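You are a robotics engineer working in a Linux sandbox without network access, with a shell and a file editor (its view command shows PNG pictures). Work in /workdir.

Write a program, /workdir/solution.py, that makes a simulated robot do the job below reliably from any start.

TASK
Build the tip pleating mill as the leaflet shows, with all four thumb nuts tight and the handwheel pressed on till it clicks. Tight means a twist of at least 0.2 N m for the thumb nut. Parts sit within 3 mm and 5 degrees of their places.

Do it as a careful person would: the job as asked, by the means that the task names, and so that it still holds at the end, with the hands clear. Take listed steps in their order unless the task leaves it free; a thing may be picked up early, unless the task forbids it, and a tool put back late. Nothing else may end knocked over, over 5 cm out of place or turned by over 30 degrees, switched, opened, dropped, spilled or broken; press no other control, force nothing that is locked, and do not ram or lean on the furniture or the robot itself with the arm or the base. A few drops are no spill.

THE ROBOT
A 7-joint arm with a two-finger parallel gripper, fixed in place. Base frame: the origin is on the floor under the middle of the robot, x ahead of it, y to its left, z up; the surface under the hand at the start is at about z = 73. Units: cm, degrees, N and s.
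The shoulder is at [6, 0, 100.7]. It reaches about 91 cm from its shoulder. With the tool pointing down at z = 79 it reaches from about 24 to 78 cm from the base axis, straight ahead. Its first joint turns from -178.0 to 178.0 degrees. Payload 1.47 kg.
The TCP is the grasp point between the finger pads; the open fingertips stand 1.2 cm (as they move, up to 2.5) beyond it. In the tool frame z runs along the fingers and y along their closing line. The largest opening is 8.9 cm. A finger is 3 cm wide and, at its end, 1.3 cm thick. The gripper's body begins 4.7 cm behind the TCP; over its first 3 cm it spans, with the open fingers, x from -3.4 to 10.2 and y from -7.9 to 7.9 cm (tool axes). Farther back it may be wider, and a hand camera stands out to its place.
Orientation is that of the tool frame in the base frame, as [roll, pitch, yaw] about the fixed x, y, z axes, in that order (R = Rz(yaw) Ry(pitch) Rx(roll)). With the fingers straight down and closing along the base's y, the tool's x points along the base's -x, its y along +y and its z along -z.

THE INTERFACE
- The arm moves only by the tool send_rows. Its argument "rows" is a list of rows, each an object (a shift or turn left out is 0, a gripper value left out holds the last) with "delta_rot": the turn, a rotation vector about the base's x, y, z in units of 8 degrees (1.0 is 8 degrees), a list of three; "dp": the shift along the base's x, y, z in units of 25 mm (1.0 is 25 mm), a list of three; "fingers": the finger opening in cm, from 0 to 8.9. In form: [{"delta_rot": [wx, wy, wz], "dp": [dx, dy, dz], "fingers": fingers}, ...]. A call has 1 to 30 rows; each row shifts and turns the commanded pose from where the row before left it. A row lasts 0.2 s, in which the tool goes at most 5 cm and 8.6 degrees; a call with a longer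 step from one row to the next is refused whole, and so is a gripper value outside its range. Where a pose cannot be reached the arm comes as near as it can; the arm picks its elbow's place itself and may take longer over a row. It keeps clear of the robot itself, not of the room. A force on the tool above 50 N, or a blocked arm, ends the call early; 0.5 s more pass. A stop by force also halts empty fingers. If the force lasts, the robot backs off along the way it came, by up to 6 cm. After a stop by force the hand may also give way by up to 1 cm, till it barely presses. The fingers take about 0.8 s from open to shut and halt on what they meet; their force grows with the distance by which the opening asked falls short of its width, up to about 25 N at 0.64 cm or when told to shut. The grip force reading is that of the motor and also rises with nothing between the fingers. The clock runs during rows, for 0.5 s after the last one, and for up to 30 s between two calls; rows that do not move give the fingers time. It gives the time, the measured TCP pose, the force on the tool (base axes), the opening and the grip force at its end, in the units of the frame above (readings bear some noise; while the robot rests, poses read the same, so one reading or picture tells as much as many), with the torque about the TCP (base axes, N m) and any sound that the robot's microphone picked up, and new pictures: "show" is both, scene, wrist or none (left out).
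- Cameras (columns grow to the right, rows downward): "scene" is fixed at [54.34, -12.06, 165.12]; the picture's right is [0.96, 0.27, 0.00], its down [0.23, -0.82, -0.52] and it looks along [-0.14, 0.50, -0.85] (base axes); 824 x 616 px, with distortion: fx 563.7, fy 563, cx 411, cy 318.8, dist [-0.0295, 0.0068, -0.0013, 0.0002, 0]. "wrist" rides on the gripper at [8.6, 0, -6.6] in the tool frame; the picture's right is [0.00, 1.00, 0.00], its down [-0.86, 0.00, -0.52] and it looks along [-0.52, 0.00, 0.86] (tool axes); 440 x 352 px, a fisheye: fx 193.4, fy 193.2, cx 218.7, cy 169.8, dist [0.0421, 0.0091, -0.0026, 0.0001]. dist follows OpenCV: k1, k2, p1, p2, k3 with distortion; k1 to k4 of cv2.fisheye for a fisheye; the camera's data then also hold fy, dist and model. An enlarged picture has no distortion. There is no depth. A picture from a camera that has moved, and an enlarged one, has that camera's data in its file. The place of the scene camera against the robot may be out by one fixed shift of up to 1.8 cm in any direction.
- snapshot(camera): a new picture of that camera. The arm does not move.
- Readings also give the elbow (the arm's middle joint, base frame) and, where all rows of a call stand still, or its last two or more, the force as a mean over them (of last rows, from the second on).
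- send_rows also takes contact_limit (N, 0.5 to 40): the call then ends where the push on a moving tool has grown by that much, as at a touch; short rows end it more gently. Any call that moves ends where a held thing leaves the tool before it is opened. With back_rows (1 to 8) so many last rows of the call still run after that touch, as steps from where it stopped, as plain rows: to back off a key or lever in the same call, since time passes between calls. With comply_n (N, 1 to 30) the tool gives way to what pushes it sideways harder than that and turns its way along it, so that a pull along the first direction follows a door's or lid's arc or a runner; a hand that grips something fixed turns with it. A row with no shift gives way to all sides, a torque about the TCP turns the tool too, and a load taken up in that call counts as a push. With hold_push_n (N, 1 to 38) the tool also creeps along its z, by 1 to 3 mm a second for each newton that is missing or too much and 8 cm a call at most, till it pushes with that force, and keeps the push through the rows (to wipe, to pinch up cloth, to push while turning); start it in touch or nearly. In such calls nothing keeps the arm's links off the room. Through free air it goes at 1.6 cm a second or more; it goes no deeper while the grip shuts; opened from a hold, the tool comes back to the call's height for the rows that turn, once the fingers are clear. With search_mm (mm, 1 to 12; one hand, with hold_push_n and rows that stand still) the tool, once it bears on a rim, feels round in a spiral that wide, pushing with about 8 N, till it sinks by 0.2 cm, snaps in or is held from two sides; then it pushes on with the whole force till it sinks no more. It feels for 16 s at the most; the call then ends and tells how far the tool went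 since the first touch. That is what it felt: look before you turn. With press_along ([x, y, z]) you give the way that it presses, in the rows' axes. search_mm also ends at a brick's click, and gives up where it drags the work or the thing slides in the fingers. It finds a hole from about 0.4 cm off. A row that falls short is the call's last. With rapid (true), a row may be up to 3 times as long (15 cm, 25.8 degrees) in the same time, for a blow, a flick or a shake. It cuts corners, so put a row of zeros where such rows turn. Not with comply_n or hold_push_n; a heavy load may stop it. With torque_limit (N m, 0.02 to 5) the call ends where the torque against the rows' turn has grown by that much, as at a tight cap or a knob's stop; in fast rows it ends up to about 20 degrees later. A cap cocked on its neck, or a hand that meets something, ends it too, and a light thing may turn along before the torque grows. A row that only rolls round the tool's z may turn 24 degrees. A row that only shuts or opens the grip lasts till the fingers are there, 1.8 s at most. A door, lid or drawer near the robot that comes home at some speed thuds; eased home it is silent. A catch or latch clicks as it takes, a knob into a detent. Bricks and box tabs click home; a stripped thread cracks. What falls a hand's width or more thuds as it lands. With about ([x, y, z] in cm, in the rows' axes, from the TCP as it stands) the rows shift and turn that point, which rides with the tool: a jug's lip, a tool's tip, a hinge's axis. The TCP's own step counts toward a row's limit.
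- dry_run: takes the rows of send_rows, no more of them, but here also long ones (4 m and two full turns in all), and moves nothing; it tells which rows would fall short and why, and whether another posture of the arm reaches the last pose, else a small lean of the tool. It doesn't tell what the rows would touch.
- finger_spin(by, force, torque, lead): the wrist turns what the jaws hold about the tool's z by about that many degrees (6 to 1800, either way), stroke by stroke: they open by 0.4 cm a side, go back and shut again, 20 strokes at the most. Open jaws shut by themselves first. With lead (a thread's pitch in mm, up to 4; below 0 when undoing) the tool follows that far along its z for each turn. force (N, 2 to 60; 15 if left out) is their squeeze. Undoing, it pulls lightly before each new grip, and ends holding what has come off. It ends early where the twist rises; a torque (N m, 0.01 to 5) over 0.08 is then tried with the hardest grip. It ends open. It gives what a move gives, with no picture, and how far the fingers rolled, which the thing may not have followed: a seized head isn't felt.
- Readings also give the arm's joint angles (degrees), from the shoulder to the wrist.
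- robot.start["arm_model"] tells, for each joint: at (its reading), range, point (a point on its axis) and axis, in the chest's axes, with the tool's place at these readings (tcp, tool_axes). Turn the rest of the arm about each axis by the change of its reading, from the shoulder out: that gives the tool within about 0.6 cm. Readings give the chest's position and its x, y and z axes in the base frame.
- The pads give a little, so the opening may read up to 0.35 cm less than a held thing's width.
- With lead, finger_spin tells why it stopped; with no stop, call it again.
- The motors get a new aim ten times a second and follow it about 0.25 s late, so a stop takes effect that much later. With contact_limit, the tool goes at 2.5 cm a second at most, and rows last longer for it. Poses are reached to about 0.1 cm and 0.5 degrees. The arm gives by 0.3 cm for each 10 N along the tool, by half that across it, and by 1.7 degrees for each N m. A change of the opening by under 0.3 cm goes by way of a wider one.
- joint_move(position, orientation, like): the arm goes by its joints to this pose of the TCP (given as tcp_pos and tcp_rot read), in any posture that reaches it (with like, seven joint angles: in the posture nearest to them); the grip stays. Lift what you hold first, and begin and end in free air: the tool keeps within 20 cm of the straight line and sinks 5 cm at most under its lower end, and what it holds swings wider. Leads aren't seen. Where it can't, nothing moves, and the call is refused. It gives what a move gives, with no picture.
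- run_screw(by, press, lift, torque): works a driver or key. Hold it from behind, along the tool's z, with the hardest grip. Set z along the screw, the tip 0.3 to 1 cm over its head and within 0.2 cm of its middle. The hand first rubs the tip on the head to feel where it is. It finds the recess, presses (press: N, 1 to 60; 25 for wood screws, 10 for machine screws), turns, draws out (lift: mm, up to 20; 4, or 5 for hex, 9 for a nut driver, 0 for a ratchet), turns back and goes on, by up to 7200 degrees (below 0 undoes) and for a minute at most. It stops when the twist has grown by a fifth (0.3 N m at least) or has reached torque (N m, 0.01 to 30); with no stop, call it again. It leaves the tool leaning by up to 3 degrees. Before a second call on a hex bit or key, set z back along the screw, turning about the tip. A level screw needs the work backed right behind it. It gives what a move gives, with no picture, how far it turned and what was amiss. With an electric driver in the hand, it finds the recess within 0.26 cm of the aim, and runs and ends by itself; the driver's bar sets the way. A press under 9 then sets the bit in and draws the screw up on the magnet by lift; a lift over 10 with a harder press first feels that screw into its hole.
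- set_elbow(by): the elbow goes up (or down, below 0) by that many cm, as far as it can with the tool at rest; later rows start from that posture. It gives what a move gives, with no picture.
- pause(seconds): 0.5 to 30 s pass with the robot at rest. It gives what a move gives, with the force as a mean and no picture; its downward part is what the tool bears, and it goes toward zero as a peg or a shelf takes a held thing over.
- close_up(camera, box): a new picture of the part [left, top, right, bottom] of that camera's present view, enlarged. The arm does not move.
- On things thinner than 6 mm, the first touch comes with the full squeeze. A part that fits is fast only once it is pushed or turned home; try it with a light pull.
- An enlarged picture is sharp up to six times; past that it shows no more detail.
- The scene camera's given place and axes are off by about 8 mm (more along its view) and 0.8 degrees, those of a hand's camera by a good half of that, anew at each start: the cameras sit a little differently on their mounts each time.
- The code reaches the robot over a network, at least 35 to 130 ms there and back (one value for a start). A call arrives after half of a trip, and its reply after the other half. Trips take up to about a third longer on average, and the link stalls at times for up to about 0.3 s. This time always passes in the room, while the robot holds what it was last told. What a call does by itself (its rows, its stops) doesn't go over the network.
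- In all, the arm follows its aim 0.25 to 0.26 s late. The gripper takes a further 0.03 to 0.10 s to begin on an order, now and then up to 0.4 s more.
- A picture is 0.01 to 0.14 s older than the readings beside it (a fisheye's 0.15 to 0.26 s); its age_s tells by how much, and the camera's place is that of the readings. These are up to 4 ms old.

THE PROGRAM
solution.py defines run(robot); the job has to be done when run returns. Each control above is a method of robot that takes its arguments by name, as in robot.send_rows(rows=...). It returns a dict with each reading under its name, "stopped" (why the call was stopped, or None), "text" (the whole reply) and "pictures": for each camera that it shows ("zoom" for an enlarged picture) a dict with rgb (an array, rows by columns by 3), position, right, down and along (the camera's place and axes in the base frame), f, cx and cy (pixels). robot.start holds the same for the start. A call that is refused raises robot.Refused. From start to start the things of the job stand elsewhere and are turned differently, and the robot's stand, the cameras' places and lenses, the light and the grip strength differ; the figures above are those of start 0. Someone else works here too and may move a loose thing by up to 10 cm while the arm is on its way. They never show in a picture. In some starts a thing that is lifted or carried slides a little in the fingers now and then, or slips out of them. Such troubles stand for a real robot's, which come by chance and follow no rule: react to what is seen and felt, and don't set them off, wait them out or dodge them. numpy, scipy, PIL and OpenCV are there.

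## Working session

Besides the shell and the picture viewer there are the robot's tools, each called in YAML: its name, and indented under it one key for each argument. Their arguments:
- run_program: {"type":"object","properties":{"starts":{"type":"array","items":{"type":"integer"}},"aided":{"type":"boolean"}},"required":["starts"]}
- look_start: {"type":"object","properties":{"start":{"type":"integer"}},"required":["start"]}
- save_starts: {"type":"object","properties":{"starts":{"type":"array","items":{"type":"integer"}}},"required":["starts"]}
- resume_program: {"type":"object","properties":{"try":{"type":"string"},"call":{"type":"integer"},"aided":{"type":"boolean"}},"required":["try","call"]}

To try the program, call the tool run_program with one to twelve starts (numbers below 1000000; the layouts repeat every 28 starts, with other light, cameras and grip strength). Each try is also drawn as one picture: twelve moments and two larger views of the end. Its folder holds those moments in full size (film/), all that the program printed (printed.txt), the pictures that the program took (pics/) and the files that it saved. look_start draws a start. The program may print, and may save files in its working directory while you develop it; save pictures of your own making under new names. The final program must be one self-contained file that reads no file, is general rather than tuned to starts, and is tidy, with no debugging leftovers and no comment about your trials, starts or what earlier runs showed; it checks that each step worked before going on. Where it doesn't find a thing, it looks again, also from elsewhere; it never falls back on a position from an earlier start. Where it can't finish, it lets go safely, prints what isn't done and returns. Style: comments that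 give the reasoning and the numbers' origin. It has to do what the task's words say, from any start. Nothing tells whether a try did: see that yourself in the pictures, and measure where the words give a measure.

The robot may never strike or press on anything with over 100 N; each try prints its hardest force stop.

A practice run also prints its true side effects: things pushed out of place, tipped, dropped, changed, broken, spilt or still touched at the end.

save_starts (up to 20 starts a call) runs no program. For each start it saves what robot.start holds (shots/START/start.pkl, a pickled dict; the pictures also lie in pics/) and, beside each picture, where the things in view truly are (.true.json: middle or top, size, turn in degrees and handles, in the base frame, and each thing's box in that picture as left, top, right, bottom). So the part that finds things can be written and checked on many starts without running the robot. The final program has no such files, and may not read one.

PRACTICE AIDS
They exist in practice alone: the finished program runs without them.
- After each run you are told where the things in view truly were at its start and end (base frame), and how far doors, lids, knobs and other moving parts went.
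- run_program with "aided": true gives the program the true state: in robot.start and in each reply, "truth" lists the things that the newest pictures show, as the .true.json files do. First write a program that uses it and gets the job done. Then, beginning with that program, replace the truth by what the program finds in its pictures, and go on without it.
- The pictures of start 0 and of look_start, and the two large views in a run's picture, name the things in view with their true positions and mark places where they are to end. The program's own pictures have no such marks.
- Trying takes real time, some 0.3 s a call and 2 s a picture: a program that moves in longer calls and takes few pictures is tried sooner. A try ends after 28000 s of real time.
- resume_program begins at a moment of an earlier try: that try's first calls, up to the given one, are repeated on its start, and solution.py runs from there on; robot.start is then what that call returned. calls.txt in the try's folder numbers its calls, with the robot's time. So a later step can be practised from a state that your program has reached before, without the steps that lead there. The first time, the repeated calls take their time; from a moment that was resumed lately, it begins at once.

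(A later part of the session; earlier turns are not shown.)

run_program:
  starts: [0,3,15]
  aided: true

```text
start 0: the program ran to its end; ended at 1226 s after 335 calls; force stops 0; side effects: mill handwheel is still touched; picture: runs/011_start0/film.png
truly, at the start (base frame, cm): brown bearing block middle [49.5, 57.5, 73.7], turned 106.0 degrees; brown bearing block middle [56.1, 51.3, 73.7], turned -105.0 degrees; white bearing block middle [25.1, 51.5, 74.5], turned 160.0 degrees; white bearing block middle [27.3, 72.7, 74.5], turned 93.0 degrees; blue bearing block middle [36.6, 72.5, 74.0], turned 137.0 degrees; blue bearing block middle [34.2, 47.0, 74.0], turned 177.0 degrees; steel roller middle [63.2, 33.9, 75.3], turned 42.0 degrees; brass roller middle [66.6, 39.1, 75.3], turned 42.0 degrees; feed guide middle [62.6, 16.7, 74.0], turned 91.0 degrees; catch tray middle [40.2, 61.5, 74.5], turned -168.0 degrees; handwheel middle [74.3, 29.4, 76.3], turned -138.0 degrees; thumb nut middle [63.2, 5.7, 73.7], turned -123.0 degrees; thumb nut middle [46.6, 19.7, 73.7], turned 138.0 degrees; thumb nut middle [33.2, 30.6, 73.7], turned -10.0 degrees; thumb nut middle [49.7, 28.1, 73.7], turned 35.0 degrees
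truly, at the end (base frame, cm): brown bearing block middle [47.8, 35.7, 77.3], turned -45.0 degrees; white bearing block middle [39.8, 43.6, 79.6], turned 135.0 degrees; white bearing block middle [47.8, 35.7, 79.6], turned 135.0 degrees; blue bearing block middle [39.8, 43.6, 82.1], turned 135.0 degrees; steel roller middle [44.9, 38.6, 78.1], turned 45.0 degrees; brass roller middle [43.8, 39.7, 81.1], turned -135.0 degrees; feed guide middle [62.6, 16.7, 74.0], turned 91.0 degrees; catch tray middle [40.2, 61.5, 74.5], turned -168.0 degrees; handwheel middle [52.2, 31.4, 87.9], turned 38.0 degrees; thumb nut middle [45.8, 33.7, 83.8], turned -164.0 degrees; thumb nut middle [37.9, 41.6, 83.8], turned 112.0 degrees; thumb nut middle [41.9, 45.5, 83.8], turned -25.0 degrees; thumb nut middle [49.8, 37.6, 83.8], turned 10.0 degrees; roller board middle [66.8, 34.6, 73.6], turned -48.0 degrees; leaflet middle [69.2, 60.3, 86.3], turned -44.0 degrees
[259] push thumb nut short 0.65 F [-0.4  0.1  0.5]
[300] hold handwheel SLID sup 0.51 d [-0.55  0.03  0.06] rot [0.1 2.7 0. ] true-est [-0.09  0.14  0.15] tilt 90
[304] press False [11.04 -0.1   5.01]
[306] hold handwheel SLID sup 0.51 d [ 0.12 -0.04  0.01] rot [ 0.  -5.8  0.1] true-est [-0.12  0.2   0.17] tilt 87
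[310] press False [10.95 -0.02  5.03]
[312] hold handwheel SLID sup 0.49 d [-0.17 -0.02  0.02] rot [0.  6.3 0.1] true-est [-0.07  0.14  0.16] tilt 93
[316] press False [10.93  0.27  5.16]
[318] hold handwheel SLID sup 0.52 d [ 0.11 -0.01 -0.01] rot [ 0.1 -6.3  0.1] true-est [-0.13  0.21  0.2 ] tilt 87
[322] press False [10.98 -0.04  5.13]
[324] hold handwheel SLID sup 0.48 d [-0.13  0.    0.04] rot [0.  6.  0.1] true-est [-0.04  0.1   0.14] tilt 93
[328] press False [10.92 -0.    5.19]
[330] hold handwheel SLID sup 0.53 d [ 0.11 -0.02 -0.02] rot [ 0.1 -6.  -0. ] true-est [-0.09  0.25  0.21] tilt 87
[334] press False [10.91 -0.02  4.89]
[335] ck (most recent call last):
  File "solution.py", line 1715, in run
    try: _run(_Spy(robot))
         ~~~~^^^^^^^^^^^^^
  File "solution.py", line 1633, in run
    job.run()
    ~~~~~~~^^
  File "solution.py", line 1399, in run
    self.install(kind, self.bench.base @ pose(at))
    ~~~~~~~~~~~~^^^^^^^^^^^^^^^^^^^^^^^^^^^^^^^^^^
  File "solution.py", line 1412, in install
    elif self.put_in(plan.goal):
         ~~~~~~~~~~~^^^^^^^^^^^
  File "solution.py", line 1578, in put_in
    self.put_aside(flat_pose(*self.bench.free_spots_near(part, goal)[0], 0) @ kind.rests[0])
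                              ^^^^^^^^^^^^^^^^^^^^^^^^^^
AttributeError: 'Bench' object has no attribute 'free_spots_near'

steps 12 calls 335 real 1273 cpu 49

start 3: the program ran to its end; ended at 35 s after 17 calls; force stops 0; side effects: none; picture: runs/011_start3/film.png
truly, at the start (base frame, cm): brown bearing block middle [13.0, 53.0, 73.7], turned 159.0 degrees; brown bearing block middle [22.7, 66.7, 73.7], turned 30.0 degrees; white bearing block middle [18.4, 45.3, 74.5], turned -154.0 degrees; white bearing block middle [35.6, 77.8, 74.5], turned 23.0 degrees; blue bearing block middle [7.2, 64.5, 74.0], turned -29.0 degrees; blue bearing block middle [34.7, 57.8, 74.0], turned -104.0 degrees; steel roller middle [55.9, 32.1, 75.3], turned 61.0 degrees; brass roller middle [57.3, 38.1, 75.3], turned 61.0 degrees; feed guide middle [56.2, 15.1, 74.0], turned -141.0 degrees; catch tray middle [46.8, 53.2, 74.5], turned 37.0 degrees; handwheel middle [67.9, 31.4, 76.3], turned -119.0 degrees; thumb nut middle [32.7, 50.4, 73.7], turned 30.0 degrees; thumb nut middle [27.5, 29.0, 73.7], turned -71.0 degrees; thumb nut middle [78.4, 23.8, 73.7], turned -178.0 degrees; thumb nut middle [39.8, 28.6, 73.7], turned -133.0 degrees
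truly, at the end (base frame, cm): brown bearing block middle [13.0, 53.0, 73.7], turned 159.0 degrees; brown bearing block middle [22.7, 66.7, 73.7], turned 30.0 degrees; white bearing block middle [18.4, 45.3, 74.5], turned -154.0 degrees; white bearing block middle [35.6, 77.8, 74.5], turned 23.0 degrees; blue bearing block middle [7.2, 64.5, 74.0], turned -29.0 degrees; blue bearing block middle [34.7, 57.8, 74.0], turned -104.0 degrees; steel roller middle [55.9, 32.1, 75.3], turned 61.0 degrees; brass roller middle [57.3, 38.1, 75.3], turned 61.0 degrees; feed guide middle [56.2, 15.1, 74.0], turned -141.0 degrees; catch tray middle [46.8, 53.2, 74.5], turned 37.0 degrees; handwheel middle [67.9, 31.4, 76.3], turned -119.0 degrees; thumb nut middle [32.7, 50.4, 73.7], turned 30.0 degrees; thumb nut middle [27.5, 29.0, 73.7], turned -71.0 degrees; thumb nut middle [78.4, 23.8, 73.7], turned -178.0 degrees; thumb nut middle [39.8, 28.6, 73.7], turned -133.0 degrees
Not done: the hand camera can't make out the mill's base. Still to fit: brown block, brown block, steel roller, white block, white block, brass roller, blue block, blue block, thumb nut, thumb nut, thumb nut, thumb nut, handwheel, catch tray, feed guide

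steps 0 calls 17 real 33 cpu 6

start 15: the program ran to its end; ended at 1041 s after 294 calls; force stops 0; side effects: none; picture: runs/011_start15/film.png
truly, at the start (base frame, cm): brown bearing block middle [57.7, 49.6, 73.7], turned -152.0 degrees; brown bearing block middle [44.5, 61.8, 73.7], turned -60.0 degrees; white bearing block middle [33.2, 49.0, 74.5], turned -157.0 degrees; white bearing block middle [37.6, 38.5, 74.5], turned -35.0 degrees; blue bearing block middle [20.4, 51.7, 74.0], turned 126.0 degrees; blue bearing block middle [49.2, 55.7, 74.0], turned -132.0 degrees; steel roller middle [72.9, 15.7, 75.3], turned 58.0 degrees; brass roller middle [74.7, 21.6, 75.3], turned 58.0 degrees; feed guide middle [63.1, 6.3, 74.0], turned -91.0 degrees; catch tray middle [28.8, 40.6, 74.5], turned -127.0 degrees; handwheel middle [84.8, 14.3, 76.3], turned -122.0 degrees; thumb nut middle [55.1, 20.8, 73.7], turned -98.0 degrees; thumb nut middle [67.7, 34.2, 73.7], turned -155.0 degrees; thumb nut middle [87.6, 26.1, 73.7], turned 47.0 degrees; thumb nut middle [53.1, 15.0, 73.7], turned 82.0 degrees
truly, at the end (base frame, cm): brown bearing block middle [46.9, 36.6, 77.3], turned 135.0 degrees; brown bearing block middle [54.9, 28.6, 77.3], turned -45.0 degrees; white bearing block middle [54.9, 28.6, 79.6], turned 135.0 degrees; white bearing block middle [47.0, 36.5, 79.6], turned -45.0 degrees; blue bearing block middle [54.9, 28.6, 82.1], turned 135.0 degrees; blue bearing block middle [46.9, 36.5, 82.1], turned -45.0 degrees; steel roller middle [51.9, 31.6, 78.1], turned 45.0 degrees; brass roller middle [50.9, 32.6, 81.1], turned 45.0 degrees; feed guide middle [46.5, 28.2, 80.0], turned -45.0 degrees; catch tray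 middle [55.9, 37.7, 75.7], turned -45.0 degrees; handwheel middle [57.7, 25.8, 78.1], turned -135.0 degrees; thumb nut middle [48.9, 38.5, 83.8], turned -126.0 degrees; thumb nut middle [56.8, 30.6, 84.3], turned -114.0 degrees; thumb nut middle [52.9, 26.6, 83.8], turned 173.0 degrees; thumb nut middle [45.0, 34.5, 83.8], turned 48.0 degrees
[51] push steel roller short 0.21 F [-1.7 -2.1  6.3]
[79] SLIP white block [-24.15  -0.89   5.75] o 0.89
[81] survey wrist +white[-24.  -1.] missing - 0.9s
[102] hold brass roller SLID sup 0.56 d [-0.09  0.04  0.1 ] rot [-0.1 -0.6  0. ] true-est [0.04 0.05 0.06] tilt 90
[128] hold blue block SLID sup 0.65 d [-0.11  0.1  -0.  ] rot [ 0.  -0.6  0. ] true-est [-0.12  0.04  0.11] tilt 0
[160] hold thumb nut SLID sup 0.66 d [-0.13  0.01  0.06] rot [ 0.1 -1.9  0. ] true-est [0.1  0.18 0.25] tilt 1
[164] push thumb nut short 0.54 F [-2.  -0.1  8.8]
[166] hold thumb nut SLID sup 0.66 d [ 0.09 -0.09 -0.21] rot [  0.2 -10.8   0.1] true-est [0.02 0.1  0.16] tilt 9
[180] hold thumb nut SLID sup 0.69 d [-0.17  0.03  0.08] rot [ 0.1 -1.4  0.1] true-est [-0.16  0.11  0.13] tilt 1
[184] push thumb nut short 0.70 F [ 0.1 -0.1  0. ]
[186] hold thumb nut SLID sup 0.69 d [ 0.21 -0.03 -0.13] rot [ 0.1 -0.6  0.1] true-est [-0.07 -0.05  0.05] tilt 1
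[217] hold thumb nut SLID sup 0.70 d [-0.21 -0.01  0.11] rot [ 0.1 -2.3  0. ] true-est [0.18 0.2  0.21] tilt 1
[270] hold catch tray SLID sup 0.48 d [ 0.24 -0.04 -0.14] rot [0.1 0.2 0.1] true-est [-0.13 -0.12 -0.08] tilt 0
steps 15 calls 294 real 1071 cpu 56
```

```bash
cd /workdir; ls runs/011_start15 ; cat runs/011_start3/log.txt; grep -vE "plan|examine|take|send_rows" runs/011_start15/log.txt | cut -c1-165
```

```text
calls.txt
film
film.png
log.txt
pics
printed.txt
solution.py
[13 28s] calib base [50.84 32.59 72.9 ] -45.19 mount [-0.28 -0.15  1.08] [-0.23 -0.24 -0.18] sup 0.52
[13 28s] survey scene 15 missing - 4.6s
[21 53s] hold brown block  sup 0.69 d [-0.02 -0.02 -0.13] rot [0.2 0.4 0.1] true-est [-0.02 -0.07  0.13] tilt 0
[23 59s] push brown block short 0.00 F [ 0.3 -2.   3.6]
[26 63s] confirm brown block True sup 0.69 [0.   0.04 0.1 ] true-est [ 0.01 -0.07  0.05] tilt 0
[34 77s] hold brown block  sup 0.75 d [ 0.06 -0.02 -0.1 ] rot [0.1 0.1 0. ] true-est [-0.03  0.06  0.08] tilt 0
[36 83s] push brown block short -0.02 F [0.8 0.  0. ]
[39 86s] confirm brown block True sup 0.77 [0.01 0.03 0.05] true-est [ 0.01 -0.02  0.05] tilt 0
[47 101s] hold steel roller  sup 0.63 d [-0.02 -0.02  0.1 ] rot [-0.1  0.1  0.1] true-est [ 0.01  0.09 -0.11] tilt 90
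[51 110s] !! push steel roller short 0.21 F [-1.7 -2.1  6.3]
[53 114s] hold steel roller  sup 0.61 d [-0.03 -0.01  0.07] rot [-0.   0.2  0. ] true-est [-0.09  0.09 -0.17] tilt 90
[57 122s] push steel roller short 0.17 F [-0.6 -2.1  4.1]
[60 126s] confirm steel roller True sup 0.47 [-0.04  0.02  0.17] true-est [-0.04  0.11  0.1 ] tilt 90
[68 142s] hold white block  sup 0.73 d [ 0.05 -0.02 -0.17] rot [0.1 0.1 0. ] true-est [-0.05 -0.03  0.06] tilt 0
[70 147s] push white block short -0.03 F [-1.3 -1.2  4. ]
[73 150s] confirm white block True sup 0.82 [0.02 0.08 0.14] true-est [0.01 0.03 0.1 ] tilt 0
[79 161s] !! SLIP white block [-24.15  -0.89   5.75] o 0.89
[81 164s] !! survey wrist +white[-24.  -1.] missing - 0.9s
[89 177s] hold white block  sup 0.70 d [-0.01 -0.01 -0.1 ] rot [0.1 0.1 0. ] true-est [-0.11 -0.1   0.08] tilt 0
[91 182s] push white block short 0.01 F [ 2.7 -0.2  2.2]
[94 185s] confirm white block True sup 0.84 [-0.02  0.05  0.15] true-est [ 0.01 -0.02  0.1 ] tilt 0
[102 201s] !! hold brass roller SLID sup 0.56 d [-0.09  0.04  0.1 ] rot [-0.1 -0.6  0. ] true-est [0.04 0.05 0.06] tilt 90
[104 205s] push brass roller short 0.02 F [-0.9 -0.2  1.7]
[107 209s] confirm brass roller True sup 0.55 [0.08 0.06 0.11] true-est [0.06 0.01 0.1 ] tilt 90
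[115 224s] hold blue block  sup 0.70 d [ 0.13 -0.03 -0.12] rot [0.1 0.  0.1] true-est [0.02 0.04 0.08] tilt 0
[117 228s] push blue block short -0.02 F [-0.1 -2.9  2.2]
[120 231s] confirm blue block True sup 0.70 [-0.01  0.1   0.15] true-est [ 0.01 -0.07  0.1 ] tilt 0
[128 246s] !! hold blue block SLID sup 0.65 d [-0.11  0.1  -0.  ] rot [ 0.  -0.6  0. ] true-est [-0.12  0.04  0.11] tilt 0
[130 250s] push blue block short 0.06 F [ 0.3 -2.1  1.7]
[133 254s] confirm blue block True sup 0.77 [-0.05  0.06  0.05] true-est [ 0.01 -0.02  0.1 ] tilt 0
[141 272s] hold thumb nut  sup 0.67 d [-0.06  0.04 -0.03] rot [ 0.1 -0.5  0.1] true-est [0.08 0.   0.15] tilt 1
[143 274s] push thumb nut short 0.02 F [-2.  -1.2  5.5]
[144 274s]     finger_spin ['fingers rolled: 720.0', 'strokes: 5'] F [-0.2, 0.6, -0.8] o 4.0
[146 316s]     finger_spin ['fingers rolled: 720.0', 'strokes: 6'] F [0.6, -0.3, -0.8] o 4.0
[148 366s]     finger_spin ['fingers rolled: 720.0', 'strokes: 6'] F [0.5, 0.2, 0.1] o 3.83
[150 417s]     finger_spin ['fingers rolled: 27.0', 'strokes: 2', 'stopped: the twist at the wrist rose to the torque asked for'] F [-0.1, -0.1, -0.5] o 3.83
[152 433s] confirm thumb nut True sup 0.72 [-0.   -0.02  0.02] true-est [ 0.02 -0.04  0.05] tilt 0
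[160 448s] !! hold thumb nut SLID sup 0.66 d [-0.13  0.01  0.06] rot [ 0.1 -1.9  0. ] true-est [0.1  0.18 0.25] tilt 1
[164 453s] !! push thumb nut short 0.54 F [-2.  -0.1  8.8]
[166 454s] !! hold thumb nut SLID sup 0.66 d [ 0.09 -0.09 -0.21] rot [  0.2 -10.8   0.1] true-est [0.02 0.1  0.16] tilt 9
[168 457s] push thumb nut short 0.01 F [-1.3 -2.5  4. ]
[169 457s]     finger_spin ['fingers rolled: 392.0', 'strokes: 8', 'stopped: the arm has no room for the strokes'] F [-0.3, 0.5, -0.2] o 2.6
[171 507s] confirm thumb nut True sup 0.25 [ 0.75  1.13 -1.47] true-est [0.03 0.01 0.55] tilt 0
[180 532s] !! hold thumb nut SLID sup 0.69 d [-0.17  0.03  0.08] rot [ 0.1 -1.4  0.1] true-est [-0.16  0.11  0.13] tilt 1
[184 537s] !! push thumb nut short 0.70 F [ 0.1 -0.1  0. ]
[186 538s] !! hold thumb nut SLID sup 0.69 d [ 0.21 -0.03 -0.13] rot [ 0.1 -0.6  0.1] true-est [-0.07 -0.05  0.05] tilt 1
[188 541s] push thumb nut short 0.07 F [-0.3 -0.7  1.1]
[189 541s]     finger_spin ['fingers rolled: 720.0', 'strokes: 5'] F [0.5, 0.2, 0.1] o 3.83
[191 582s]     finger_spin ['fingers rolled: 720.0', 'strokes: 6'] F [-0.3, 0.1, -0.1] o 3.83
[193 632s]     finger_spin ['fingers rolled: 720.0', 'strokes: 5'] F [-0.7, 0.4, 0.0] o 3.83
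[195 682s]     finger_spin ['fingers rolled: 37.0', 'strokes: 2', 'stopped: the twist at the wrist rose to the torque asked for'] F [0.2, 0.7, -0.6] o 3.83
[197 697s] confirm thumb nut True sup 0.71 [ 0.03 -0.03  0.02] true-est [ 0.09 -0.09  0.05] tilt 0
[205 713s] hold thumb nut  sup 0.76 d [ 0.08 -0.01 -0.1 ] rot [-0.   0.   0.1] true-est [-0.02  0.01  0.13] tilt 0
[217 735s] !! hold thumb nut SLID sup 0.70 d [-0.21 -0.01  0.11] rot [ 0.1 -2.3  0. ] true-est [0.18 0.2  0.21] tilt 1
[223 742s] push thumb nut short 0.12 F [ 5.2  2.1 11.3]
[224 742s]     finger_spin ['fingers rolled: 720.0', 'strokes: 5'] F [0.0, -0.3, 0.3] o 3.95
[226 784s]     finger_spin ['fingers rolled: 720.0', 'strokes: 5'] F [-0.9, -0.1, 0.4] o 3.85
[228 834s]     finger_spin ['fingers rolled: 720.0', 'strokes: 5'] F [-1.2, 0.0, 0.3] o 3.81
[230 884s]     finger_spin ['fingers rolled: 229.0', 'strokes: 4', 'stopped: the twist at the wrist rose to the torque asked for'] F [0.0, 0.3, -0.2] o 3.84
[232 919s] confirm thumb nut True sup 0.66 [0.07 0.04 0.08] true-est [ 0.1  -0.05  0.05] tilt 0
[243 948s] hold handwheel  sup 0.59 d [ 0.05  0.02 -0.02] rot [-0.   0.4  0.1] true-est [ 0.05 -0.   -0.03] tilt 90
[255 966s] hold handwheel  sup 0.67 d [ 0.04  0.01 -0.06] rot [-0.1  0.  -0. ] true-est [ 0.1  -0.08  0.11] tilt 90
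[259 978s] press True [8.48 0.05 5.06]
[262 980s] confirm handwheel True sup 0.68 [-0.02  0.04  0.11] true-est [0.07 0.05 0.1 ] tilt 90
[270 996s] !! hold catch tray SLID sup 0.48 d [ 0.24 -0.04 -0.14] rot [0.1 0.2 0.1] true-est [-0.13 -0.12 -0.08] tilt 0
[276 1008s] push catch tray short 0.16 F [-2.4 -1.4 11.1]
[279 1011s] confirm catch tray True sup 0.57 [-0.07  0.12  0.17] true-est [-0.05  0.03  0.1 ] tilt 0
[287 1026s] hold feed guide  sup 0.68 d [ 0.15 -0.04 -0.11] rot [ 0.1 -0.1  0. ] true-est [0.03 0.08 0.12] tilt 0
[289 1031s] push feed guide short -0.06 F [ 1.  -2.8  1.6]
[292 1034s] confirm feed guide True sup 0.69 [ 0.01 -0.01  0.01] true-est [ 0.06 -0.02  0.02] tilt 0
```

```bash
cd /workdir && wc -l src/*.py dev/*.py && cat src/10_geometry.py src/20_kit.py
```

```text
   216 src/10_geometry.py
   150 src/20_kit.py
   146 src/30_views.py
   167 src/40_arm.py
   176 src/50_finding.py
   203 src/55_bench.py
   157 src/60_planning.py
   159 src/65_looking.py
   262 src/70_job.py
    11 dev/b1.py
    30 dev/b3.py
    28 dev/base0.py
    31 dev/base1.py
    60 dev/bundle.py
    41 dev/col.py
    16 dev/exp1.py
    39 dev/exp2.py
    23 dev/exp3.py
    41 dev/exp4.py
    67 dev/exp5.py
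    23 dev/f1.py
    17 dev/f2.py
    17 dev/f3.py
    17 dev/g1.py
    83 dev/hooks.py
    13 dev/lib.py
    10 dev/mont.py
    18 dev/ortho0.py
    29 dev/p1.py
  2250 total
import functools
import itertools

import cv2
import numpy as np
from scipy import fft
from scipy.ndimage import maximum_filter1d
from scipy.spatial.transform import Rotation

# ----------------------------------------------------------------------------
# Poses and solids.  Lengths are in cm; a pose is a 4 x 4 matrix.
# ----------------------------------------------------------------------------
EX, EY, EZ = np.eye(3)


def unit(v):
    return v / np.maximum(np.linalg.norm(v, axis=-1, keepdims=True), 1e-12)


def turn(axis, degrees):
    return cv2.Rodrigues(np.radians(degrees) * unit(np.asarray(axis, float)))[0]


def turn_vector(R):
    """The rotation vector of R, in degrees."""
    return Rotation.from_matrix(R).as_rotvec(degrees=True)


def pose(p=(0, 0, 0), R=np.eye(3)):
    T = np.eye(4)
    T[:3, :3], T[:3, 3] = R, p
    return T


def flat_pose(x, y, z, yaw):
    return pose((x, y, z), turn(EZ, yaw))


def inverse(T):
    return pose(-T[:3, :3].T @ T[:3, 3], T[:3, :3].T)


def apply(T, points):
    return np.asarray(points, float) @ T[:3, :3].T + T[:3, 3]


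def shifted(T, by):
    return pose(T[:3, 3] + by, T[:3, :3])


def bearing(v):
    return float(np.degrees(np.arctan2(v[1], v[0])))


def heading(degrees):
    return np.array([np.cos(np.radians(degrees)), np.sin(np.radians(degrees)), 0.0])


def wrap(degrees):
    return (degrees + 180.0) % 360.0 - 180.0


def angle_apart(A, B):
    """The turn between two poses (or between many), in degrees."""
    return np.degrees(np.arccos(np.clip(((A * B)[..., :3, :3].sum((-1, -2)) - 1) / 2, -1, 1)))


def angle_between(a, b):
    return float(np.degrees(np.arccos(np.clip(unit(a) @ unit(b), -1, 1))))


class Box:
    """A box between two corners, along the axes of its owner."""

    def __init__(self, lo, hi):
        lo, hi = np.minimum(lo, hi).astype(float), np.maximum(lo, hi).astype(float)
        self.mid, self.half = (lo + hi) / 2, (hi - lo) / 2

    def distance(self, p):
        d = np.abs(p - self.mid) - self.half
        return np.linalg.norm(np.maximum(d, 0), axis=-1) + np.minimum(d.max(-1), 0)

    def hides(self, eye, p, grow):
        """Which of the sight lines from eye to the points p pass through it."""
        d = p - eye
        d = np.where(np.abs(d) < 1e-9, 1e-9, d)
        a, b = (self.mid - self.half - grow - eye) / d, (self.mid + self.half + grow - eye) / d
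        return np.maximum(np.minimum(a, b).max(-1), 0) < np.minimum(np.maximum(a, b).min(-1), 1)

    def corners(self):
        return self.mid + self.half * np.array(list(itertools.product((-1, 1), repeat=3)))

    def skin(self, step):
        grid = np.stack(np.meshgrid(*[np.linspace(-h, h, int(2 * h / step) + 2) for h in self.half]), -1).reshape(-1, 3)
        return self.mid + grid[(np.abs(grid) > self.half - 1e-6).any(1)]

    def edges(self, eye, step):
        out = []
        for k in range(3):
            i, j = (k + 1) % 3, (k + 2) % 3
            for si, sj in itertools.product((-1, 1), repeat=2):
                a = self.mid.copy()
                a[i] += si * self.half[i]
                a[j] += sj * self.half[j]
                if si * (eye[i] - a[i]) > 0 or sj * (eye[j] - a[j]) > 0:
                    along = np.eye(3)[k] * self.half[k]
                    out.append(line(a - along, a + along, step))
        return out


class Rod:
    """A cylinder along axis 0, 1 or 2 of its owner, from lo to hi on that axis."""

    def __init__(self, axis, at, radius, lo, hi):
        self.k, self.others = axis, [i for i in range(3) if i != axis]
        self.radius, self.half = radius, abs(hi - lo) / 2
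        self.mid = np.zeros(3)
        self.mid[self.others], self.mid[axis] = at, (lo + hi) / 2

    def distance(self, p):
        q = p - self.mid
        a, b = np.linalg.norm(q[..., self.others], axis=-1) - self.radius, np.abs(q[..., self.k]) - self.half
        return np.hypot(np.maximum(a, 0), np.maximum(b, 0)) + np.minimum(np.maximum(a, b), 0)

    def hides(self, eye, p, grow):
        o, d = eye - self.mid, p - eye
        d = np.where(np.abs(d) < 1e-9, 1e-9, d)
        o2, d2 = o[self.others], d[:, self.others]
        a, b = (d2 * d2).sum(1), d2 @ o2
        disc = b * b - a * (o2 @ o2 - (self.radius + grow) ** 2)
        root = np.sqrt(np.maximum(disc, 0))
        s, t = (-self.half - grow - o[self.k]) / d[:, self.k], (self.half + grow - o[self.k]) / d[:, self.k]
        enter = np.maximum(np.maximum((-b - root) / a, np.minimum(s, t)), 0)
        leave = np.minimum(np.minimum((-b + root) / a, np.maximum(s, t)), 1)
        return (disc > 0) & (enter < leave)

    def corners(self):
        axis = np.eye(3)[self.k]
        return np.vstack([ring(self.mid + s * self.half * axis, self.k, self.radius, self.radius * 0.39)[0]
                          for s in (-1, 1)])

    def skin(self, step):
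        rings = [(h, self.radius) for h in np.linspace(-self.half, self.half, int(2 * self.half / step) + 2)]
        rings += [(h, r) for h in (-self.half, self.half) for r in np.arange(0, self.radius, step)]
        return np.vstack([ring(self.mid + h * np.eye(3)[self.k], self.k, r, step)[0] for h, r in rings])

    def edges(self, eye, step):
        axis, o = np.eye(3)[self.k], eye - self.mid
        across = o - o[self.k] * axis
        far = np.linalg.norm(across)
        out = []
        for s in (-1, 1):
            centre = self.mid + s * self.half * axis
            p, t = ring(centre, self.k, self.radius, step)
            seen = (((eye - p) * (p - centre)).sum(1) > 0) | (s * o[self.k] > self.half)
            out.append((p[seen], t[seen]))
            if far > self.radius * 1.05:
                c = self.radius / far
                side = self.radius * (c * unit(across) + s * np.sqrt(1 - c * c) * np.cross(axis, unit(across)))
                out.append(line(self.mid + side - self.half * axis, self.mid + side + self.half * axis, step))
        return out


def line(a, b, step):
    """Points along a straight edge, and their tangents."""
    a, b = np.asarray(a, float), np.asarray(b, float)
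    n = max(1, int(round(np.linalg.norm(b - a) / step)))
    return a + np.outer((np.arange(n) + 0.5) / n, b - a), np.tile(unit(b - a), (n, 1))


def ring(centre, axis, radius, step):
    """Points along a round edge, and their tangents."""
    n = max(12, int(round(2 * np.pi * radius / step)))
    a = 2 * np.pi * np.arange(n) / n
    u, v = np.eye(3)[(axis + 1) % 3], np.eye(3)[(axis + 2) % 3]
    return (centre + radius * (np.outer(np.cos(a), u) + np.outer(np.sin(a), v)),
            np.outer(-np.sin(a), u) + np.outer(np.cos(a), v))


class Shape:
    """A thing as solids, less its grooves, with the rims of its holes.

    A rim is (centre, axis, side, radius): it lies in the face that looks along
    side * axis.  Solids in `plain` hide and block, but have no edges to be fitted.
    """

    def __init__(self, solids, rims=(), grooves=(), plain=()):
        self.solids, self.rims, self.grooves = list(solids), list(rims), list(grooves)
        self.all = self.solids + list(plain)
        self.hulls = [s.corners() for s in self.all]
        self.corners = np.vstack(self.hulls)
        self.mid = (self.corners.min(0) + self.corners.max(0)) / 2
        self.size = np.linalg.norm(self.corners - self.mid, axis=1).max()

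    @functools.lru_cache(None)
    def skin(self, step):
        """Points all over its surface, no more than `step` apart."""
        return np.vstack([s.skin(step) for s in self.all])

    def distance(self, p):
        return np.min([s.distance(p) for s in self.all], axis=0)

    def hides(self, eye, p, grow):
        return np.any([s.hides(eye, p, grow) for s in self.all], axis=0)

    def edges(self, eye, step):
        """Points and tangents of the edges that are seen from eye (own axes)."""
        out = [e for s in self.solids for e in s.edges(eye, step)]
        for centre, axis, side, radius in self.rims:
            if side * unit(eye - centre)[axis] > 0.25:
                out.append(ring(np.array(centre, float), axis, radius, step / 2))
        p, t = np.vstack([e[0] for e in out]), np.vstack([e[1] for e in out])
        keep = ~self.hides(eye, p, -0.01)
        for groove in self.grooves:
            keep &= groove.distance(p) > 0.1
        return p[keep], t[keep]


# ----------------------------------------------------------------------------
# The kit and the hand.  All sizes were measured in enlarged pictures from
# several sides.  The mill's axes: z up from the bench, x along the rollers
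# toward the handwheel, y from the feed guide toward the catch tray.
# ----------------------------------------------------------------------------
BENCH_HEIGHT = 73.0         # as the task gives it; measured again with the hand camera
SIDES = (-1, 1)
STUD_X, STUD_Y, STUD_TOP = 5.6, 2.8, 11.35
PLATE_TOP, PLINTH_TOP, POST_TOP, PIN_TOP = 1.2, 3.6, 6.05, 7.15
STUDS = [(i * STUD_X, j * STUD_Y) for j in SIDES[::-1] for i in SIDES]
POSTS = [(-1.9, -5.2), (-1.9, -8.8)]
SHAFT_END = 10.0

WOOD_TINT = ((-0.07, 0.07), (-0.09, 0.09), (-0.8, 0.5))      # see TopView for what a tint is
UPRIGHT = np.eye(3)


class Pinch:
    """Two faces to grip by: their middle, the closing axis, their distance, how far the
    fingertips may go past the middle, and how much less this hold is liked than the best."""

    def __init__(self, middle, axis, width, depths=(1.0, 0.6, 0.3, 0.0), cost=0.0):
        self.middle, self.axis, self.width, self.depths, self.cost = np.array(middle, float), axis, width, depths, cost


class Kind:
    """A kind of thing.

    alike: the turns (about `pivot`) that leave it as it was.  rests: the ways that it can lie,
    first the one it has in the mill.
    """

    def __init__(self, name, shape, tint, pinches=(), alike=(UPRIGHT,), pivot=(0, 0, 0), rests=(UPRIGHT,)):
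        self.name, self.shape, self.tint, self.pinches = name, shape, tint, pinches
        self.alike = np.array([pose(pivot, R) @ inverse(pose(pivot)) for R in alike])
        self.rests = [pose((0, 0, -(shape.corners @ R[2]).min()), R) for R in rests]


def round_about(axis):
    return [turn(axis, a) for a in range(0, 360, 15)]


def block_kind(name, height, grooves, tint):
    """A bearing block along y, standing on z = 0, with its two holes and its half bearings."""
    shape = Shape([Box((-0.89, -3.79, 0), (0.89, 3.79, height))],
                  rims=[((0, s * STUD_Y, z), 2, side, 0.34) for s in SIDES for z, side in ((0.1, -1), (height - 0.1, 1))],
                  grooves=[Rod(0, (0, z), 0.53, -1, 1) for z in grooves])
    middle, alike, rests = (0, 0, height / 2), [UPRIGHT, turn(EZ, 180)], [UPRIGHT, turn(EY, 90)]
    if len(grooves) == 2:
        alike += [turn(EX, 180), turn(EY, 180)]
    else:
        rests += [turn(EY, 180)]
    pinches = [Pinch(middle, 0, 1.8), Pinch(middle, 1, 7.6, cost=1.5), Pinch(middle, 2, height, cost=1.0)]
    return Kind(name, shape, tint, pinches, alike, middle, rests)


def roller_kind(name, right_end, tint):
    shape = Shape([Rod(0, (0, 0), 1.5, -3, 3), Rod(0, (0, 0), 0.8, -4.5, 4.5), Rod(0, (0, 0), 0.49, -6.83, right_end)])
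    ends = [UPRIGHT, turn(EZ, 180)] if right_end == 6.83 else [UPRIGHT]
    return Kind(name, shape, tint, [Pinch((0, 0, 0), 1, 2.95, (1.0, 0.7))], [E @ R for E in ends for R in round_about(EX)])


BASE = Kind("base", Shape(
    [Box((-7.95, -11.45, 0), (7.95, 10.95, PLATE_TOP)), Box((1.42, -7.78, PLATE_TOP), (2.38, -6.22, POST_TOP))]
    + [Box((s * 4.53, -3.96, PLATE_TOP), (s * 6.67, 3.96, PLINTH_TOP)) for s in SIDES]
    + [Box((s * 2.96, 4.28, PLATE_TOP), (s * 3.24, 10.12, 1.88)) for s in SIDES]
    + [Box((s * 1.0, y, PLATE_TOP), (s * 2.96, y + 0.28, 1.88)) for s in SIDES for y in (4.28, 9.84)]
    + [Rod(2, at, 0.29, PLINTH_TOP, STUD_TOP) for at in STUDS]
    + [Rod(2, at, 0.79, PLATE_TOP, POST_TOP) for at in POSTS]
    + [Rod(2, at, 0.29, POST_TOP, PIN_TOP) for at in POSTS]), ((-0.4, -0.08), (-0.55, -0.15), (-1.8, -0.35)))
UPRIGHTS = Shape(BASE.shape.solids[1:])
BOARD = Kind("board", Shape([Box((-11.5, -6, 0), (11.5, 6, 0.75))]), ((0.0, 0.22), (-0.22, 0.08), (-1.6, -0.4)))

BROWN = block_kind("brown block", 1.5, [1.5], ((0.1, 0.45), (0.2, 1.1), (-1.5, -0.2)))
WHITE = block_kind("white block", 3.0, [0, 3.0], ((-0.25, -0.03), (-0.35, -0.09), (-0.6, 0.7)))
BLUE = block_kind("blue block", 2.0, [0], ((-1.3, -0.27), (-1.4, -0.48), (-1.8, 0.2)))
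STEEL = roller_kind("steel roller", 9.94, ((-0.3, -0.03), (-0.42, -0.13), (-1.5, 0.7)))
BRASS = roller_kind("brass roller", 6.83, ((-0.07, 0.36), (0.25, 1.7), (-1.8, 0.5)))
NUT = Kind("thumb nut",
           Shape([Rod(2, (0, 0), 1.27, 0.38, 1.5)], rims=[((0, 0, 1.5), 2, 1, 0.33), ((0, 0, 0), 2, -1, 0.7)],
                 plain=[Rod(2, (0, 0), 0.7, 0, 0.38)]),
           ((-0.35, 0.03), (-0.55, -0.08), (-2.8, -0.45)),
           [Pinch((0, 0, 0.94), 0, 2.58, (0.6, 0.3)), Pinch((0, 0, 0.75), 2, 1.5, (1.0, 0.6), cost=1.0)],
           round_about(EZ), rests=[UPRIGHT, turn(EX, 90), turn(EX, 180)])
WHEEL = Kind("handwheel",
             Shape([Rod(0, (0, 0), 2.49, 0, 1.38), Rod(0, (0, 0), 2.41, 1.38, 1.78)],
                   rims=[((0, 0, 0), 0, -1, 0.67)], plain=[Rod(0, (0, 0), 1.7, 1.78, 2.08)]),
             ((0.62, 2.5), (-0.5, 0.22), (-2.6, -0.1)), [Pinch((0.7, 0, 0), 1, 5.0, (1.0, 0.7))],
             round_about(EX), rests=[UPRIGHT, turn(EY, -90), turn(EY, 90)])
TRAY = Kind("catch tray",
            Shape([Box((s * 2.77, -2.2, 0), (s * 2.51, 2.2, 3)) for s in SIDES]
                  + [Box((-2.5, s * 2.47, 0), (2.5, s * 2.21, 3)) for s in SIDES],
                  plain=[Box((-2.6, -2.3, 0), (2.6, 2.3, 0.25))]),
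            ((0.27, 1.0), (0.25, 1.9), (-1.8, 0.1)), [Pinch((0, 0, 1.8), 0, 5.55), Pinch((0, 0, 1.8), 1, 4.95)],
            [UPRIGHT, turn(EZ, 180)], rests=[UPRIGHT, turn(EX, 90), turn(EY, 90), turn(EX, 180)])
GUIDE = Kind("feed guide",
             Shape([Box((-2.8, -4.2, 0), (2.8, 4.2, 0.48)), Box((-1.09, -4.2, 0.48), (-0.31, 2.96, 2.07))],
                   rims=[((-1.92, y, z), 2, side, 0.4) for y in (1.0, -2.6) for z, side in ((0, -1), (0.48, 1))]),
             ((-0.08, 0.18), (0.35, 2.2), (-0.7, 0.5)),
             [Pinch((-0.7, -0.6, 1.65), 0, 0.8), Pinch((-0.7, -0.62, 1.5), 1, 7.16, cost=1.5),
              Pinch((0, 0, 0.6), 1, 8.4, cost=4.0)],
             # Upside down it lies on its rib and on one of its long edges.
             rests=[UPRIGHT, turn(EY, 180 - 27), turn(EY, 180 + 43)])

# The leaflet's steps in their order: what goes where in the mill's axes.
SHAFT_HEIGHT = 5.1
STEPS = ([(BROWN, (s * STUD_X, 0, PLINTH_TOP)) for s in SIDES] + [(STEEL, (0, 0, SHAFT_HEIGHT))]
         + [(WHITE, (s * STUD_X, 0, SHAFT_HEIGHT)) for s in SIDES] + [(BRASS, (0, 0, 8.1))]
         + [(BLUE, (s * STUD_X, 0, 8.1)) for s in SIDES] + [(NUT, (*at, 10.1)) for at in STUDS]
         + [(WHEEL, (8.6, 0, SHAFT_HEIGHT)), (TRAY, (0, 7.2, PLATE_TOP)), (GUIDE, (0, -6.2, POST_TOP))])

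WIDEST = 8.9
# The hand camera's place in the tool frame, as the pictures' data give it.
CAMERA = pose((8.63, 0, -6.62), np.column_stack([EY, unit(np.array([-0.8562, 0, -0.5167])),
                                                 unit(np.array([-0.5167, 0, 0.8562]))]))


def tip_length(opening):
    """How far the fingertips stand beyond the TCP: they swing on 5.5 cm links (fitted to touches of the bench)."""
    return np.sqrt(5.5 ** 2 - (opening / 2 - 0.9) ** 2) - 2.98


def finger_solids(opening, tip):
    h = opening / 2
    out = []
    for s in SIDES:
        out += [Box((-1.55, s * h, tip - 4.7), (1.55, s * (h + 0.75), tip)),                  # pad
                Box((-0.85, s * (h + 0.7), tip - 4.7), (0.85, s * (h + 1.4), tip - 1.0)),     # its backing
                Box((-1.45, s * min(h + 0.2, 3.0), -4.7), (1.45, s * (h + 1.6), tip - 4.0)),  # inner link
                Box((-1.1, s * (h + 1.4), -4.9), (1.1, s * (h + 3.3), min(tip - 4.9, -3.0)))]  # knuckle
    return out


HAND_BODY = [Box((-2.9, -5.3, -7.5), (2.9, 5.3, -4.7)), Box((-3.9, -5.3, -16), (3.9, 5.3, -7.5)),
             Box((-0.7, -8.7, -9.5), (0.7, 8.7, -4.7)), Box((-5.8, -1.8, -12.5), (-3, 1.8, -7.5)),
             Box((-4.6, -4.6, -30), (4.6, 4.6, -16))]
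CAMERA_BODY = [Box((7.5, -1.4, -10.5), (11.2, 1.4, -6.4)), Box((3, -0.7, -13.5), (8.5, 0.7, -8.8))]


@functools.lru_cache(None)
def hand_shape(width, play=0.0):
    """The hand round a thing of that width, the fingers opened by `play` but as long as when shut on it."""
    return Shape(finger_solids(min(width + play, WIDEST), tip_length(width)) + HAND_BODY + CAMERA_BODY)


def hand_screen(opening):
    """What of the hand stands in the hand camera's view."""
    return Shape(finger_solids(opening, tip_length(opening)) + HAND_BODY[:3])
```

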